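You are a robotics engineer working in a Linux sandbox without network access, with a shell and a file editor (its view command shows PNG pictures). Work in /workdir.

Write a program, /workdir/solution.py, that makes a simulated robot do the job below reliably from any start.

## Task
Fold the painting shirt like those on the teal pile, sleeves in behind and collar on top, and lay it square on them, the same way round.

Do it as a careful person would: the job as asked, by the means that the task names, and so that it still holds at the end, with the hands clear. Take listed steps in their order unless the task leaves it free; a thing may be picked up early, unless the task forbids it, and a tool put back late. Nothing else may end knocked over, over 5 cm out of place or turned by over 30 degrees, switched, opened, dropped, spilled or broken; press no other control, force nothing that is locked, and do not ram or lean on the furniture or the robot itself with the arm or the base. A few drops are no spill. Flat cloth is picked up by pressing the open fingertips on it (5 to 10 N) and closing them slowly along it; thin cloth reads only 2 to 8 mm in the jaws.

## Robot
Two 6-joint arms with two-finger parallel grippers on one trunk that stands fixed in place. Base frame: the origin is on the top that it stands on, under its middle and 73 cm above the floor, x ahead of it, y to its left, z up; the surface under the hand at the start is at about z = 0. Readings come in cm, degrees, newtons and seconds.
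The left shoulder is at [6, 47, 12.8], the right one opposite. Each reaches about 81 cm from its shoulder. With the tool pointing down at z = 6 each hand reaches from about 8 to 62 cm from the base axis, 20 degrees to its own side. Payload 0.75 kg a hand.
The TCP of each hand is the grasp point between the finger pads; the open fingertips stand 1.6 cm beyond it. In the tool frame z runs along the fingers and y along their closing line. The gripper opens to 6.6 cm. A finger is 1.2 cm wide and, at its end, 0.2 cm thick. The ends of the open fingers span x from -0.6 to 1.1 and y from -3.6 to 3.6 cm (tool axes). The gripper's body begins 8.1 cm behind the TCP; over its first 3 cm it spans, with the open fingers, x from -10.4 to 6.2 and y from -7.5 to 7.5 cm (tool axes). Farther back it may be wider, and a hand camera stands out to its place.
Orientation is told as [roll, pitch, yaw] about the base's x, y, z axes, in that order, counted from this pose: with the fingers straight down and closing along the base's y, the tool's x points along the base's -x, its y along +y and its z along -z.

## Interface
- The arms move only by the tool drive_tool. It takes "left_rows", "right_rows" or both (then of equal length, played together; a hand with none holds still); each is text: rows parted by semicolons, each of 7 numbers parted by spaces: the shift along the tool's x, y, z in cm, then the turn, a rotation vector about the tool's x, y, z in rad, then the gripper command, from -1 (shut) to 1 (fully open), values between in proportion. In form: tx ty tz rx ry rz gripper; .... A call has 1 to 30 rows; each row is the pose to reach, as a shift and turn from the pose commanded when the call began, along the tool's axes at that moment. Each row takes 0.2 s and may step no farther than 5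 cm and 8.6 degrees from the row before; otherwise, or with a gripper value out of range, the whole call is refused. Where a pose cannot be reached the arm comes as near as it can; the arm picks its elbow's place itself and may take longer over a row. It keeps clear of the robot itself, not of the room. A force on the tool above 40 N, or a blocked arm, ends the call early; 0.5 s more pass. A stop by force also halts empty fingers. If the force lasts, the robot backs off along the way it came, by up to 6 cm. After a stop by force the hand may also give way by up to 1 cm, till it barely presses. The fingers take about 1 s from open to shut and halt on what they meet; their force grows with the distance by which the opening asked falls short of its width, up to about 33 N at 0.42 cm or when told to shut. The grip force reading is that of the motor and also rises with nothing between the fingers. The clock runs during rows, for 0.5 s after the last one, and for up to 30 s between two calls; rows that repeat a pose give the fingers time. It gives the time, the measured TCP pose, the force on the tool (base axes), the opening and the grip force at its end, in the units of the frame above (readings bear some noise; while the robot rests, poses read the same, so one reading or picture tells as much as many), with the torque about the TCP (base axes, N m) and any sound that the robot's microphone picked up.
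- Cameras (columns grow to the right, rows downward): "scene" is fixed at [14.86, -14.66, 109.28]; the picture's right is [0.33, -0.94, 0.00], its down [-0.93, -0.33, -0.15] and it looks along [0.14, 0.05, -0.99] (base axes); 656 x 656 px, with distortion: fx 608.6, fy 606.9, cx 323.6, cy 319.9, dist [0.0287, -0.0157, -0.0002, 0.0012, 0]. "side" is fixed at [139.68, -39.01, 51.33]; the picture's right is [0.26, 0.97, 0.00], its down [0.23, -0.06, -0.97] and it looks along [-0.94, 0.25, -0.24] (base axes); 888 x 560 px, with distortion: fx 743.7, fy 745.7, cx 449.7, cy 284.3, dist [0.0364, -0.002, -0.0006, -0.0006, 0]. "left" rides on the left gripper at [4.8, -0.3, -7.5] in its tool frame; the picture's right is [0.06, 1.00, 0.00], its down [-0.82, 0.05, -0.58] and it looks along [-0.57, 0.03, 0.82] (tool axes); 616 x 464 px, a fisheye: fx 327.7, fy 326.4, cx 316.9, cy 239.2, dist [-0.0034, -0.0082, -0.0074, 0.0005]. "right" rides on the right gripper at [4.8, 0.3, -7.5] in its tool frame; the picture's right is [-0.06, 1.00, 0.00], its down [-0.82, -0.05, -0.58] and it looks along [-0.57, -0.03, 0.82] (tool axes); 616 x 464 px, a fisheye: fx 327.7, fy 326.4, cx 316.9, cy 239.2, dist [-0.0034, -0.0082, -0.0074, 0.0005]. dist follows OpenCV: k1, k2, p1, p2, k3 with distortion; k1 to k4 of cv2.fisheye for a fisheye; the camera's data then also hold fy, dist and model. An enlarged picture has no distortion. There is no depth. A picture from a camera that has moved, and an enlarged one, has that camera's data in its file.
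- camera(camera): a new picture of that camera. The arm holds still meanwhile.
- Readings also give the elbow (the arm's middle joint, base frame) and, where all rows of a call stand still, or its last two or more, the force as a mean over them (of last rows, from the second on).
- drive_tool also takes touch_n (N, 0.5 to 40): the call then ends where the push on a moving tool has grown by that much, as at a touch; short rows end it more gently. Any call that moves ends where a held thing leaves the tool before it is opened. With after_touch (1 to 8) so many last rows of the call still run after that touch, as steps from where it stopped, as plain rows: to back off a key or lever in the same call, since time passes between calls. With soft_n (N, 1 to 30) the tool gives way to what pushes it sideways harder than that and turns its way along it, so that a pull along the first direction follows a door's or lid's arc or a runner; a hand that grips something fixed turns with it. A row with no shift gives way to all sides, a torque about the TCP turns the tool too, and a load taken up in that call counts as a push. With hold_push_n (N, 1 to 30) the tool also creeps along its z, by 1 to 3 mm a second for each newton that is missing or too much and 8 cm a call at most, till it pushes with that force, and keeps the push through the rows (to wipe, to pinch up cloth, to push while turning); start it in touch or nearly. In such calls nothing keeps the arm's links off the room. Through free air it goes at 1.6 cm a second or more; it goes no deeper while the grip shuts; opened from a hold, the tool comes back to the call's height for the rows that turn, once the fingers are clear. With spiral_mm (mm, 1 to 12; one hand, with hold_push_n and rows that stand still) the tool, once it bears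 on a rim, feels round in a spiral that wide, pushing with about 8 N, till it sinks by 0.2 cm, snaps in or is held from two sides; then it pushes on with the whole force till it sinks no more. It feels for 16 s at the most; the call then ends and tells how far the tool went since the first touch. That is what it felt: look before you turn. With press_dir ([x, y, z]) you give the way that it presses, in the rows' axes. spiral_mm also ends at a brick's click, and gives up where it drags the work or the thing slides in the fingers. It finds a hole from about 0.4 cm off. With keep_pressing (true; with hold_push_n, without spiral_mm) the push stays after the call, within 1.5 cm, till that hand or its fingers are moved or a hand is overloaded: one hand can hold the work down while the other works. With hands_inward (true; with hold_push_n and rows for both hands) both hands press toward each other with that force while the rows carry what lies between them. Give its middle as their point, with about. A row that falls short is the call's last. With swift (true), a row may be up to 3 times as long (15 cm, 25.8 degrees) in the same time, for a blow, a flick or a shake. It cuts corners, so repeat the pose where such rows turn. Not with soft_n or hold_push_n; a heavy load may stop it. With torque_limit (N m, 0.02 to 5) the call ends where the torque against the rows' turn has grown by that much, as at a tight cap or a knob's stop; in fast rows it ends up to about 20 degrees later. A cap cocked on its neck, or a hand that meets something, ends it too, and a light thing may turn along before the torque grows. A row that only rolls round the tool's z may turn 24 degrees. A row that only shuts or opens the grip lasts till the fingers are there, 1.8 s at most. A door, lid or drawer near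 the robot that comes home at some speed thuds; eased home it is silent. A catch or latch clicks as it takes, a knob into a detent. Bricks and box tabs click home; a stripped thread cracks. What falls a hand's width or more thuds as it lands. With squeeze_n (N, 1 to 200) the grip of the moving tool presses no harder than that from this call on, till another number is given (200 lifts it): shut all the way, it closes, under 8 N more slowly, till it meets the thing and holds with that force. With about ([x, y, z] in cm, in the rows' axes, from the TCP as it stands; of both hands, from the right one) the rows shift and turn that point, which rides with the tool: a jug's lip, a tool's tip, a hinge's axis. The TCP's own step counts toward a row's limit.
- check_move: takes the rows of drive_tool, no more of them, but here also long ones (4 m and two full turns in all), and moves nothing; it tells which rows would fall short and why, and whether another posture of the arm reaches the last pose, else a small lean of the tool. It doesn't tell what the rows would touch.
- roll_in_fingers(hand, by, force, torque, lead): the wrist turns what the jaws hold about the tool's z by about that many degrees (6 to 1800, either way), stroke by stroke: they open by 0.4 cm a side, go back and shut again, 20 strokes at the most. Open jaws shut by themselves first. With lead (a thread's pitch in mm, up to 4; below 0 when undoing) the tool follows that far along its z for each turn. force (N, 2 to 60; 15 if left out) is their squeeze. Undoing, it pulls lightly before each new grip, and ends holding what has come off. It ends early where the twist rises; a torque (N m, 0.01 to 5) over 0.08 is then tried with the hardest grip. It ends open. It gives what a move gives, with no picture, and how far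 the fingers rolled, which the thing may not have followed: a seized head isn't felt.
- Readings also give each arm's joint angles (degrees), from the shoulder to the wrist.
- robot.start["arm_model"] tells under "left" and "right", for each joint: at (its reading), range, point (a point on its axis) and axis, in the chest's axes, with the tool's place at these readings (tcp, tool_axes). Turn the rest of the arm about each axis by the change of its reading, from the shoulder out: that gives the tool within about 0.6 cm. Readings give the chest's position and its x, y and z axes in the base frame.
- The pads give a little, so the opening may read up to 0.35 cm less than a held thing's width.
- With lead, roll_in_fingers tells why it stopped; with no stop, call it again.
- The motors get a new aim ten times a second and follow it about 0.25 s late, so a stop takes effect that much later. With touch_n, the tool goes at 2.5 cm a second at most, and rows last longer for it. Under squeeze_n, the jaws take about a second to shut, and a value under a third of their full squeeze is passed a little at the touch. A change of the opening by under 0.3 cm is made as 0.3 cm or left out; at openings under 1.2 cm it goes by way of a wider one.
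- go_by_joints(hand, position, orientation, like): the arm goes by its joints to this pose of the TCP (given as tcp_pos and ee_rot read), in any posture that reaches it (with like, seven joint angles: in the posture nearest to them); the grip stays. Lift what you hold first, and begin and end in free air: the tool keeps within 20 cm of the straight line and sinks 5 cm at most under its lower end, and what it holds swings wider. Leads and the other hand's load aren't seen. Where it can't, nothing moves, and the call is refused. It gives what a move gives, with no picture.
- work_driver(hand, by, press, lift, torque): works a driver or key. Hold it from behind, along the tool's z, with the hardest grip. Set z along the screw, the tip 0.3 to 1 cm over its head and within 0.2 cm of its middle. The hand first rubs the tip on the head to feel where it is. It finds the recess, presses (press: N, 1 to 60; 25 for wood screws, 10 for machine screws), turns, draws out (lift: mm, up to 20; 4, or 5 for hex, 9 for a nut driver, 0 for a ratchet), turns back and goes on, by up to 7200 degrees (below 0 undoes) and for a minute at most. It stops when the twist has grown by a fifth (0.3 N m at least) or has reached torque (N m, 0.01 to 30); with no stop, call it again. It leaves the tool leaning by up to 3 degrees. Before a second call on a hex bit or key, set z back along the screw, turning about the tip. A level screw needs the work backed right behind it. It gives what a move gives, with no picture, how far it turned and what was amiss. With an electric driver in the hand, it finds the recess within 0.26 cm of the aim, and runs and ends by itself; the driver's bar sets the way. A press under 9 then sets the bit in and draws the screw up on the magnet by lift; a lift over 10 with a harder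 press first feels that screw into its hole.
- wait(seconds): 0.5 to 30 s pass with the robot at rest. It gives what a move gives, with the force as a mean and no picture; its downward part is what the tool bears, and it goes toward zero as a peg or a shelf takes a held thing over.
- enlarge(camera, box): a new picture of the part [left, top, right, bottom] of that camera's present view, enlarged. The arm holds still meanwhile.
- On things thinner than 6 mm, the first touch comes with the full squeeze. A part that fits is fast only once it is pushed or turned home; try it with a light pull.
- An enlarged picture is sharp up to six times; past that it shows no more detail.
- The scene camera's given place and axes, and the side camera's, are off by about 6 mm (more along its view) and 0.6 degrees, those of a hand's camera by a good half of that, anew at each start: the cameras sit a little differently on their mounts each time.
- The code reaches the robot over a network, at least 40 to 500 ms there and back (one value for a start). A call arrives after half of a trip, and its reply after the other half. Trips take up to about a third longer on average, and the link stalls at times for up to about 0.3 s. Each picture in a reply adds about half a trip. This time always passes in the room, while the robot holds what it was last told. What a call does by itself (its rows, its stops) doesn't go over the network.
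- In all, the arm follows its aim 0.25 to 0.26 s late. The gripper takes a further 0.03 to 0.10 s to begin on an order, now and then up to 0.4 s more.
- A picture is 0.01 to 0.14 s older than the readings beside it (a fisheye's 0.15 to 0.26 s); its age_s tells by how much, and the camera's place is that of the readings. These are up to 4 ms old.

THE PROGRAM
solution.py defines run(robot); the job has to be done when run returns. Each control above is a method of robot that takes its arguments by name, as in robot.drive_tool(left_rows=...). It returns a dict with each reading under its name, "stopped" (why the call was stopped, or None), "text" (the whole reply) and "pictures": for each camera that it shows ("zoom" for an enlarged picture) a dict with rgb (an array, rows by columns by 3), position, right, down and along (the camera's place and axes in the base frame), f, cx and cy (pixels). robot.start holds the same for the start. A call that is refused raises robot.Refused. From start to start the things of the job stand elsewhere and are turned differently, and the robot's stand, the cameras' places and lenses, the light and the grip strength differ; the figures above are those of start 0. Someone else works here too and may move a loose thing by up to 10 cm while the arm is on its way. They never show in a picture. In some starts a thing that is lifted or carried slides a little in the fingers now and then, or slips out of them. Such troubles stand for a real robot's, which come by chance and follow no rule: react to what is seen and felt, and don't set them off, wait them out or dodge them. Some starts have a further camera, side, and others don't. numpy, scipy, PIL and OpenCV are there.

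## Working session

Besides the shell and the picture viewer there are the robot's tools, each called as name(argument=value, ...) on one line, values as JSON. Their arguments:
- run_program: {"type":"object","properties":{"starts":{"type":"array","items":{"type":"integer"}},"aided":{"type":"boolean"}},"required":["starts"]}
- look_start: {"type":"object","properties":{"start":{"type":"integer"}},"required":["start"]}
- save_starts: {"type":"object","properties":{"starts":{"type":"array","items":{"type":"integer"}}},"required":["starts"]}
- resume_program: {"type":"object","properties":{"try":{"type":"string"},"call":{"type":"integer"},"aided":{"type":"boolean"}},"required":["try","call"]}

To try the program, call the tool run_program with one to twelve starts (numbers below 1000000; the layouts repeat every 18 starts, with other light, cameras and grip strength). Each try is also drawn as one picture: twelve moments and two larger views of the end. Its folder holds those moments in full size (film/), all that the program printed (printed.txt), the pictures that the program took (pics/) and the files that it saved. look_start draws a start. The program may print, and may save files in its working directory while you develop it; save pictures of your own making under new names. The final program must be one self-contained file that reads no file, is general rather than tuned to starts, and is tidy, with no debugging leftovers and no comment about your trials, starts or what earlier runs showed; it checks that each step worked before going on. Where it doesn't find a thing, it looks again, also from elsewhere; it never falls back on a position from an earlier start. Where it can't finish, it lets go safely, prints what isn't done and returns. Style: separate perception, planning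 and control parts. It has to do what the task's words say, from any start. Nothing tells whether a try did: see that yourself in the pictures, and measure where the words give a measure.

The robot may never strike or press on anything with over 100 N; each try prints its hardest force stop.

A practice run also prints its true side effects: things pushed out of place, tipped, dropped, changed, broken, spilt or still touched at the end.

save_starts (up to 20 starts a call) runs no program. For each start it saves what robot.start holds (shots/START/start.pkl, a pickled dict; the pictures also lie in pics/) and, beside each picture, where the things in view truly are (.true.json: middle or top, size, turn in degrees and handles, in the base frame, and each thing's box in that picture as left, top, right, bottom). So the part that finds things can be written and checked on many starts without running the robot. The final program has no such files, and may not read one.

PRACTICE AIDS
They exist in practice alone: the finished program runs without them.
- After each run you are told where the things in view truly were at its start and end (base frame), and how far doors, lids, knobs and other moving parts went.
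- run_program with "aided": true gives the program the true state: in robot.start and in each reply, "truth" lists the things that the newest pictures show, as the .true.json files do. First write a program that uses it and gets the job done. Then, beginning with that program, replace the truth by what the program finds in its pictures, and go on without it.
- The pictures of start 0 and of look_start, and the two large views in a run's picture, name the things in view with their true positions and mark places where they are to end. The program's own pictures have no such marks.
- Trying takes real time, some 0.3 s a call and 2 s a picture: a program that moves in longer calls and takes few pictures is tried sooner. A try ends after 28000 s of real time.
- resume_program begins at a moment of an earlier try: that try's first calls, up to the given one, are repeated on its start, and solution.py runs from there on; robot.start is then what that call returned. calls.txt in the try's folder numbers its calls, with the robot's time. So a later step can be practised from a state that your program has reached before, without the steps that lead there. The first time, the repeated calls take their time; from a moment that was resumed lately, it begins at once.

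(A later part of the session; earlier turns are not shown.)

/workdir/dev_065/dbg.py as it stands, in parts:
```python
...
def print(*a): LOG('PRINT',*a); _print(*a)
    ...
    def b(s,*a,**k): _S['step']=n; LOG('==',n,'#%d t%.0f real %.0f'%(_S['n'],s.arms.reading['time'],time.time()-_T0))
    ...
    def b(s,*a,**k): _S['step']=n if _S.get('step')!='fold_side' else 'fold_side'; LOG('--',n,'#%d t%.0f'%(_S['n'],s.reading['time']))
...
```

View /workdir/dev/m1.png

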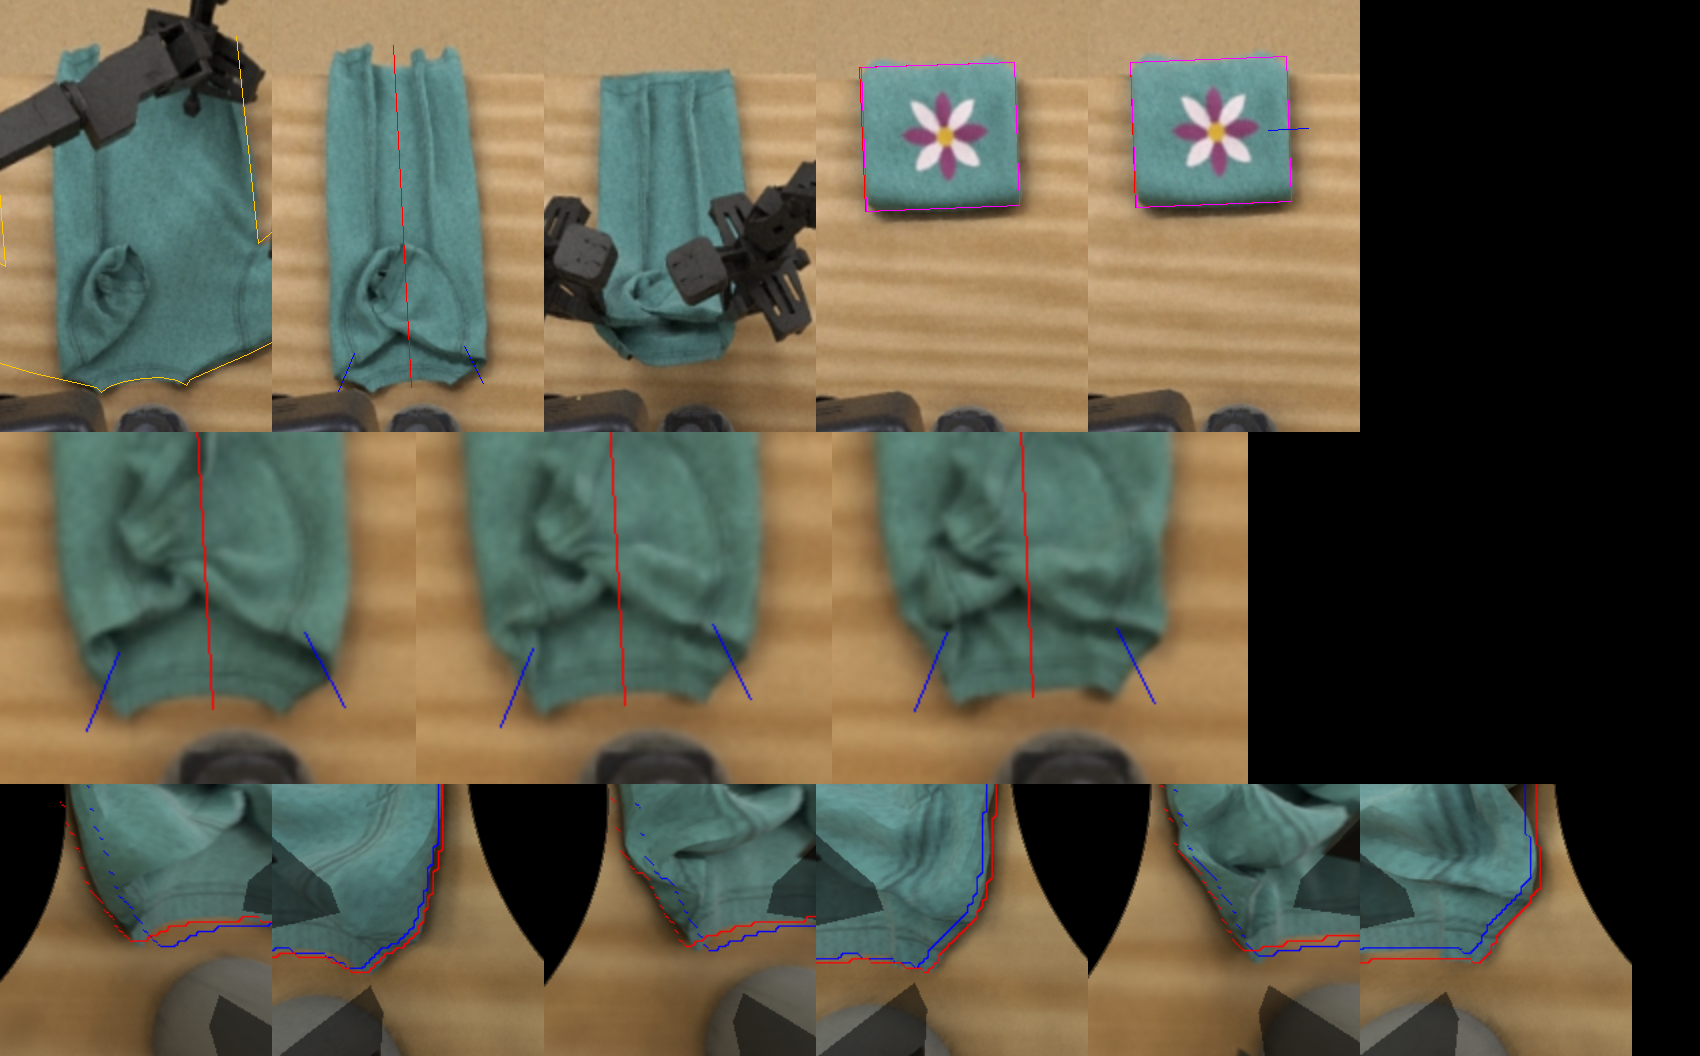

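```bash
cd /workdir; cat > dev/t33.py <<'E'
import sys,glob,re,json,numpy as np
R=[]
for run in sys.argv[1:]:
  for d in sorted(glob.glob('runs/%s_start*'%run)):
    L=open(d+'/log.txt').read().splitlines()
    for i,l in enumerate(L):
        m=re.match(r'DRAWN (\S+) len (\S+)(?: true mid\S+ corners(\S+))?',l)
        if not m: continue
        st=json.loads([x for x in L[:i] if x.startswith('STRIP')][-1].split()[1]); hem=np.array(json.loads(m[3]))[:2,0].mean() if m[3] else np.nan
        g=[json.loads(re.search(r'[lr](\[.*?\])',x)[1])[0] for x in L[:i] if x.startswith('  pinched')][-2:]
        nxt=L[i+1:]; end=next((k for k,x in enumerate(nxt) if x.startswith(('DRAWN','== run'))),len(nxt)); nxt=nxt[:end]
        P=[x.split() for x in nxt if x.startswith('PACKET')]
        if not P: continue
        f=lambda p:(json.loads(p[1])[0],json.loads(p[2])[0],json.loads(p[2])[0]/2-json.loads(p[4])[0])
        a=f(P[0]); b=f(P[1]) if len(P)>1 else (np.nan,)*3
        lk=next((x for x in nxt if x.startswith('look') and 'neck' in x),None)
        if lk: nk=json.loads(re.search(r'neck(\[\S+\])',lk)[1]); h2=np.array(json.loads(re.search(r'corners(\[\S+\])',lk)[1]))[:2,0].mean()
        else: nk=[np.nan]*3; h2=np.nan
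        R.append([st[0],float(m[2]),float(m[1]),hem,np.mean(g),a[0]-a[1]/2,a[0]+a[1]/2,a[1],a[2],b[1],b[2],h2,nk[0],nk[2]])
        print(d[5:],'x0 %.1f len %.1f drawn %.1f hem %.1f grip %.1f | fold %.1f far %.1f L %.1f m %.1f | towed L %.1f m %.1f | hem %.1f neck %.1f z %.1f'%tuple(R[-1]))
R=np.array(R); print(np.nanmean(R,0).round(1)); print(np.nanstd(R,0).round(1))
E
python3 dev/t33.py 062 063 064 065
```

```text
062_start38 x0 7.5 len 41.3 drawn 2.4 hem 46.5 grip 11.7 | fold 30.2 far 51.2 L 21.0 m 7.4 | towed L 21.7 m 7.0 | hem 47.4 neck 51.2 z -0.6
062_start39 x0 6.5 len 44.0 drawn 3.3 hem 45.5 grip 11.5 | fold 28.9 far 50.6 L 21.7 m 6.3 | towed L 22.2 m 6.2 | hem 46.4 neck 49.2 z 0.2
062_start40 x0 6.9 len 42.7 drawn 3.1 hem 45.4 grip 11.8 | fold 28.9 far 50.8 L 21.9 m 5.9 | towed L 22.1 m 5.3 | hem 46.5 neck 50.7 z 0.2
062_start42 x0 6.3 len 43.3 drawn 3.2 hem 45.4 grip 10.9 | fold 28.2 far 49.8 L 21.5 m 6.8 | towed L 21.8 m 6.0 | hem 46.7 neck 49.3 z 0.2
062_start43 x0 6.6 len 43.7 drawn 2.9 hem 46.3 grip 12.1 | fold 28.2 far 49.0 L 20.7 m 6.3 | towed L 20.3 m 5.5 | hem 46.8 neck 46.9 z 0.7
062_start44 x0 6.5 len 43.1 drawn 2.8 hem 45.8 grip 10.7 | fold 29.3 far 51.5 L 22.1 m 7.3 | towed L 22.8 m 6.2 | hem 46.9 neck 50.9 z 0.2
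062_start45 x0 6.8 len 42.4 drawn 2.7 hem 46.0 grip 11.6 | fold 29.2 far 50.0 L 20.9 m 5.9 | towed L 21.3 m 5.2 | hem 47.1 neck 50.1 z 0.2
062_start46 x0 7.6 len 40.2 drawn 2.1 hem 47.1 grip 11.8 | fold 30.4 far 51.6 L 21.3 m 6.6 | towed L 22.9 m 5.4 | hem 48.3 neck 52.4 z -2.3
062_start47 x0 6.9 len 44.3 drawn 4.0 hem 45.0 grip 11.1 | fold 28.1 far 49.2 L 21.1 m 6.3 | towed L 21.3 m 5.2 | hem 45.9 neck 48.1 z 0.2
062_start48 x0 6.5 len 43.5 drawn 3.9 hem 45.1 grip 11.3 | fold 28.2 far 50.2 L 22.1 m 6.8 | towed L 22.3 m 6.2 | hem 46.0 neck 49.6 z 0.2
062_start49 x0 6.9 len 43.5 drawn 2.5 hem 46.4 grip 11.6 | fold 29.2 far 50.3 L 21.1 m 6.2 | towed L 21.2 m 5.5 | hem 47.3 neck 49.7 z 0.3
063_start50 x0 6.4 len 43.5 drawn 1.9 hem 46.5 grip 10.9 | fold 29.4 far 50.6 L 21.2 m 5.7 | towed L 21.6 m 4.9 | hem 47.4 neck 50.0 z 0.3
063_start51 x0 7.1 len 42.6 drawn 2.3 hem 45.9 grip 11.2 | fold 29.7 far 51.8 L 22.1 m 8.2 | towed L 22.2 m 7.1 | hem 47.3 neck 48.7 z 2.8
063_start52 x0 7.0 len 43.1 drawn 3.8 hem 45.0 grip 11.7 | fold 28.7 far 49.8 L 21.1 m 6.7 | towed L 21.4 m 6.1 | hem 45.8 neck 49.3 z 0.2
063_start53 x0 6.5 len 43.2 drawn 3.4 hem 44.8 grip 11.2 | fold 27.8 far 48.8 L 20.9 m 6.0 | towed L 21.1 m 5.2 | hem 45.3 neck 47.7 z 0.2
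063_start54 x0 7.4 len 42.5 drawn 3.0 hem 42.1 grip 11.8 | fold 29.2 far 50.5 L 21.3 m 7.4 | towed L 21.9 m 6.6 | hem 43.2 neck 50.0 z 0.2
063_start55 x0 7.1 len 42.5 drawn 2.5 hem 45.0 grip 11.2 | fold 29.5 far 50.8 L 21.3 m 7.2 | towed L 21.5 m 6.3 | hem 46.8 neck 49.3 z 0.5
063_start56 x0 7.6 len 40.3 drawn 1.8 hem 47.3 grip 12.2 | fold 30.9 far 50.8 L 19.9 m 6.3 | towed L 22.0 m 5.9 | hem 48.4 neck 50.4 z -2.4
063_start57 x0 5.5 len 43.3 drawn 3.3 hem 44.2 grip 10.2 | fold 27.2 far 47.8 L 20.5 m 6.5 | towed L 20.5 m 5.7 | hem 44.8 neck 46.3 z 0.2
063_start58 x0 6.9 len 42.7 drawn 2.6 hem 46.8 grip 11.2 | fold 29.0 far 50.2 L 21.2 m 7.0 | towed L 22.1 m 5.7 | hem 47.6 neck 50.2 z 0.2
063_start58 x0 6.6 len 42.3 drawn 2.7 hem 46.0 grip 11.2 | fold 28.8 far 49.8 L 21.0 m 6.8 | towed L 21.5 m 5.8 | hem 46.5 neck 49.5 z 0.2
063_start59 x0 6.4 len 43.5 drawn 3.0 hem 45.5 grip 10.8 | fold 28.7 far 50.1 L 21.4 m 6.0 | towed L 21.9 m 5.4 | hem 47.3 neck 49.5 z 0.2
063_start59 x0 6.1 len 42.9 drawn 1.7 hem 46.2 grip 11.4 | fold 28.9 far 49.9 L 21.0 m 5.3 | towed L 21.5 m 4.8 | hem 47.5 neck 49.5 z 0.2
063_start60 x0 6.2 len 43.2 drawn 2.6 hem 46.0 grip 10.6 | fold 28.2 far 50.2 L 22.1 m 6.2 | towed L 21.9 m 5.6 | hem 46.6 neck 49.2 z 0.2
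063_start61 x0 6.6 len 43.8 drawn 3.2 hem 46.0 grip 11.6 | fold 28.6 far 48.9 L 20.3 m 4.9 | towed L 20.5 m 4.3 | hem 47.4 neck 47.1 z 0.6
064_start62 x0 6.7 len 43.7 drawn 2.3 hem 46.4 grip 11.5 | fold 29.7 far 50.9 L 21.2 m 6.1 | towed L 21.2 m 5.8 | hem 47.3 neck 49.8 z 0.2
064_start63 x0 7.0 len 42.6 drawn 2.9 hem 45.9 grip 11.3 | fold 29.0 far 50.5 L 21.5 m 7.0 | towed L 22.1 m 6.3 | hem 46.2 neck 50.9 z 0.2
064_start64 x0 7.3 len 41.4 drawn 3.6 hem 44.9 grip 11.1 | fold 29.0 far 50.2 L 21.3 m 8.1 | towed L 22.2 m 7.4 | hem 45.9 neck 49.5 z -1.7
064_start65 x0 7.5 len 43.4 drawn 3.5 hem 46.4 grip 12.4 | fold 29.1 far 50.7 L 21.6 m 5.8 | towed L 21.7 m 5.0 | hem 47.1 neck 49.9 z 0.3
064_start66 x0 6.8 len 43.1 drawn 3.7 hem 44.3 grip 11.0 | fold 28.3 far 49.7 L 21.4 m 6.8 | towed L 21.5 m 6.0 | hem 45.2 neck 49.5 z 0.2
064_start67 x0 6.5 len 42.6 drawn 3.0 hem 45.0 grip 11.1 | fold 28.8 far 50.8 L 21.9 m 6.8 | towed L 21.6 m 6.1 | hem 46.2 neck 50.2 z 0.2
064_start70 x0 7.8 len 42.6 drawn 3.2 hem 46.5 grip 12.8 | fold 29.4 far 50.3 L 20.9 m 6.2 | towed L 21.6 m 5.7 | hem 47.3 neck 50.8 z 0.2
064_start73 x0 6.6 len 43.2 drawn 2.2 hem 46.4 grip 11.3 | fold 29.3 far 50.5 L 21.2 m 6.2 | towed L 21.5 m 5.7 | hem 47.2 neck 49.3 z 0.2
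064_start74 x0 7.0 len 42.5 drawn 1.9 hem 47.0 grip 11.9 | fold 30.0 far 50.8 L 20.8 m 6.9 | towed L 22.7 m 6.0 | hem 47.2 neck 50.0 z -2.3
064_start76 x0 7.0 len 43.0 drawn 2.9 hem 46.5 grip 11.6 | fold 29.1 far 50.2 L 21.1 m 6.4 | towed L 21.6 m 5.7 | hem 47.5 neck 49.5 z 0.2
064_start77 x0 6.7 len 42.8 drawn 2.6 hem 44.8 grip 10.9 | fold 29.4 far 50.9 L 21.5 m 7.5 | towed L 22.1 m 6.7 | hem 45.7 neck 50.1 z 0.2
065_start79 x0 6.4 len 43.4 drawn 3.0 hem 45.3 grip 11.1 | fold 28.6 far 50.4 L 21.7 m 5.5 | towed L 21.5 m 4.8 | hem 46.7 neck 49.8 z 0.2
065_start80 x0 6.5 len 43.4 drawn 2.9 hem 46.2 grip 10.8 | fold 29.2 far 51.0 L 21.8 m 7.2 | towed L 22.5 m 6.2 | hem 46.8 neck 50.4 z 0.2
065_start81 x0 6.2 len 42.3 drawn 2.4 hem 45.0 grip 10.6 | fold 29.3 far 51.3 L 22.0 m 8.1 | towed L 22.0 m 7.2 | hem 46.3 neck 50.4 z 0.5
065_start82 x0 7.4 len 40.9 drawn 2.9 hem 45.7 grip 12.2 | fold 29.2 far 48.4 L 19.2 m 9.0 | towed L nan m nan | hem 45.8 neck 48.5 z -4.6
065_start82 x0 7.2 len 41.7 drawn 2.6 hem 45.9 grip 11.9 | fold 30.2 far 50.2 L 20.0 m 6.9 | towed L 22.8 m 6.2 | hem 47.1 neck 50.8 z -2.5
065_start83 x0 7.7 len 43.1 drawn 3.4 hem 45.7 grip 12.2 | fold 28.6 far 50.0 L 21.4 m 6.1 | towed L 21.5 m 5.3 | hem 46.1 neck 49.6 z 0.2
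065_start84 x0 6.6 len 43.9 drawn 4.4 hem 44.9 grip 11.2 | fold 27.7 far 49.7 L 22.0 m 6.8 | towed L 22.2 m 6.2 | hem 45.6 neck 48.7 z 0.2
065_start86 x0 6.3 len 43.9 drawn 2.3 hem 44.5 grip 11.6 | fold 28.2 far 49.4 L 21.2 m 5.7 | towed L 20.8 m 4.2 | hem 46.0 neck 48.2 z 0.7
065_start87 x0 6.5 len 43.2 drawn 2.8 hem 45.2 grip 11.2 | fold 29.2 far 50.0 L 20.8 m 6.3 | towed L 21.0 m 5.8 | hem 46.5 neck 48.8 z 0.8
065_start88 x0 6.2 len 43.5 drawn 3.4 hem 46.0 grip 10.8 | fold 27.7 far 49.8 L 22.1 m 6.3 | towed L 22.0 m 5.6 | hem 46.6 neck 49.0 z 0.2
065_start89 x0 6.8 len 42.6 drawn 3.1 hem 44.9 grip 11.7 | fold 28.5 far 50.8 L 22.3 m 6.8 | towed L 22.1 m 6.4 | hem 45.4 neck 50.7 z 0.2
065_start90 x0 7.0 len 42.5 drawn 3.1 hem 44.8 grip 11.4 | fold 29.1 far 50.9 L 21.8 m 7.8 | towed L 22.1 m 7.0 | hem 46.2 neck 50.8 z 0.2
[ 6.8 42.8  2.9 45.6 11.4 29.  50.2 21.3  6.6 21.7  5.8 46.6 49.6 -0.1]
[0.5 0.9 0.6 0.9 0.5 0.7 0.8 0.6 0.8 0.6 0.7 0.9 1.1 1.1]
```

```bash
cd /workdir; cat >> dev/t33.py <<'E'
R=R[~np.isnan(R[:,9])]
ln=np.maximum(R[:,1],42.3); raised=ln-R[:,2]
for name,y in (('L',R[:,9]),('m',R[:,10])):
    X=np.c_[np.ones(len(R)),ln-43,raised-raised.mean(),R[:,4]-R[:,0]-4.6]; c,*_=np.linalg.lstsq(X,y,rcond=None); print(name,c.round(2),y.std().round(2),(y-X@c).std().round(2))
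E
python3 dev/t33.py 062 063 064 065 | tail -2; grep -h "pinched" runs/06[2-5]_start*/log.txt | head -0; cat > dev/t34.py <<'E'
import sys,glob,re,json,numpy as np
for run in sys.argv[1:]:
  for d in sorted(glob.glob('runs/%s_start*'%run)):
    L=open(d+'/log.txt').read().splitlines()
    for i,l in enumerate(L):
        if l.startswith('== fold_in_half'):
            S=L[i:i+40]; S=S[:next((k for k,x in enumerate(S) if x.startswith(('DRAWN','PRINT'))),40)]
            sh=[x.split()[1] for x in S if x.startswith('  shift')]
            P=[re.sub(r' want\S+|  pinched ','',x) for x in S if x.startswith('  pinched')]
            if len(P)>2: print(d[5:],sh,' '.join(P))
E
python3 dev/t34.py 055 057 058 062 063 064 065 | sed 's/\.0,/,/g; s/\.0\]/]/g' | cut -c1-260
```

```text
L [ 2.175e+01 -3.100e-01  1.000e-02 -6.200e-01] 0.58 0.49
m [ 5.84 -0.33 -0.26 -0.82] 0.69 0.5
055_start5 ['[-0.5,-1.75]', '[0.25,-0.75]'] l[11.8,9.5,1.5] lean[-11,-24] o0.00 r[11.3,-3.7,0.5] lean[-15,32] o0.49 l[11.9,9.6,1.5] lean[-5,-27] o0.30
055_start6 ['[-0.25,-1]', '[-0.75,-0]'] l[11.7,9.2,0.8] lean[-12,-23] o0.43 r[10.5,-2.5,1.1] lean[-16,38] o0.23 r[10.8,-2.7,1.1] lean[-10,41] o0.20 r[10.5,-2.8,1.2] lean[-22,35] o0.43
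058_start18 ['[-0.75,-0]', '[0.25,-0.75]'] l[9.7,6.9,1.3] lean[-17,-36] o0.22 r[12,-4.1,0.3] lean[-13,27] o0.54 l[9.9,6.5,1.2] lean[-10,-39] o0.20 l[9.7,7.2,1.5] lean[-22,-33] o0.20
058_start20 ['[-0.5,-0.75]', '[0.75,-1]'] l[11.6,7.9,0.8] lean[-12,-28] o0.20 r[12.5,-5.1,0.8] lean[-12,23] o0.39 l[11.6,7.9,0.4] lean[-6,-31] o0.42
062_start43 ['[-0.5,-0.75]', '[-0.75,-0.25]'] l[11,7.2,0.7] lean[-14,-34] o0.31 r[11.6,-5,1.3] lean[-14,27] o0.16 r[12.7,-4.4,1.1] lean[-9,30] o0.43
062_start45 ['[-0.75,-0.25]', '[-0,-0.5]'] l[11.4,8.1,1.1] lean[-12,-28] o0.15 r[11.1,-3.8,0.6] lean[-16,31] o0.51 l[12.2,7,1.1] lean[-6,-30] o0.47
062_start49 ['[-0.5,0.25]', '[-1,-0]'] l[11.6,7.6,0.7] lean[-11,-28] o0.38 r[11.1,-4.6,0.7] lean[-15,27] o0.19 r[12.1,-3.5,0.5] lean[-9,30] o0.45
063_start59 ['[-0.5,-1]', '[-0.5,-0.25]'] l[10.6,7.1,1.7] lean[-14,-32] o0.16 r[11.4,-5.1,0.5] lean[-14,27] o0.47 l[11.4,6.9,1.3] lean[-9,-34] o0.33
064_start62 ['[0.5,0.75]', '[-0.75,1.25]'] l[10.4,7.2,0.8] lean[-13,-36] o0.49 r[11,-3.6,1] lean[-17,29] o0.20 r[12,-3,0.7] lean[-11,32] o0.43
065_start79 ['[-0,0.25]', '[-0.5,1]'] l[11.5,9.2,0.5] lean[-11,-24] o0.47 r[10.5,-3.3,1.5] lean[-17,35] o0.00 r[11.6,-2.8,1.3] lean[-12,38] o0.50
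065_start85 ['[0.25,1.5]', '[-0.25,-0.25]'] l[10.1,7.3,0.5] lean[-16,-38] o0.00 r[11.4,-3.9,0.6] lean[-14,27] o0.40 l[11.2,7,0.7] lean[-10,-40] o0.00 l[12.1,6.9,0.8] lean[-18,-37] o0.00
065_start85 ['[0.25,1.25]', '[-0.25,-0.5]'] l[10.4,7.1,0.5] lean[-14,-34] o0.00 r[11.7,-3.3,0.5] lean[-14,27] o0.43 l[11.2,7.3,0.5] lean[-8,-36] o0.18 l[12.4,6.8,0.7] lean[-16,-33] o0.18
065_start85 ['[0.25,0.75]', '[-0.5,-0.5]'] l[11.4,7.3,0.5] lean[-12,-28] o0.15 r[11.5,-2.7,0.6] lean[-16,31] o0.42 l[12.3,7.4,0.4] lean[-6,-30] o0.18 l[13.1,7,0.7] lean[-15,-27] o0.18
065_start86 ['[-0.75,-0.5]', '[-0.5,2]'] l[11.3,8.8,1.2] lean[-11,-24] o0.18 r[10.2,-2.9,3.2] lean[-19,42] o0.00 l[12.4,9.1,1] lean[-6,-26] o0.44 r[10.8,-2.2,1.6] lean[-13,44] o0.44
```

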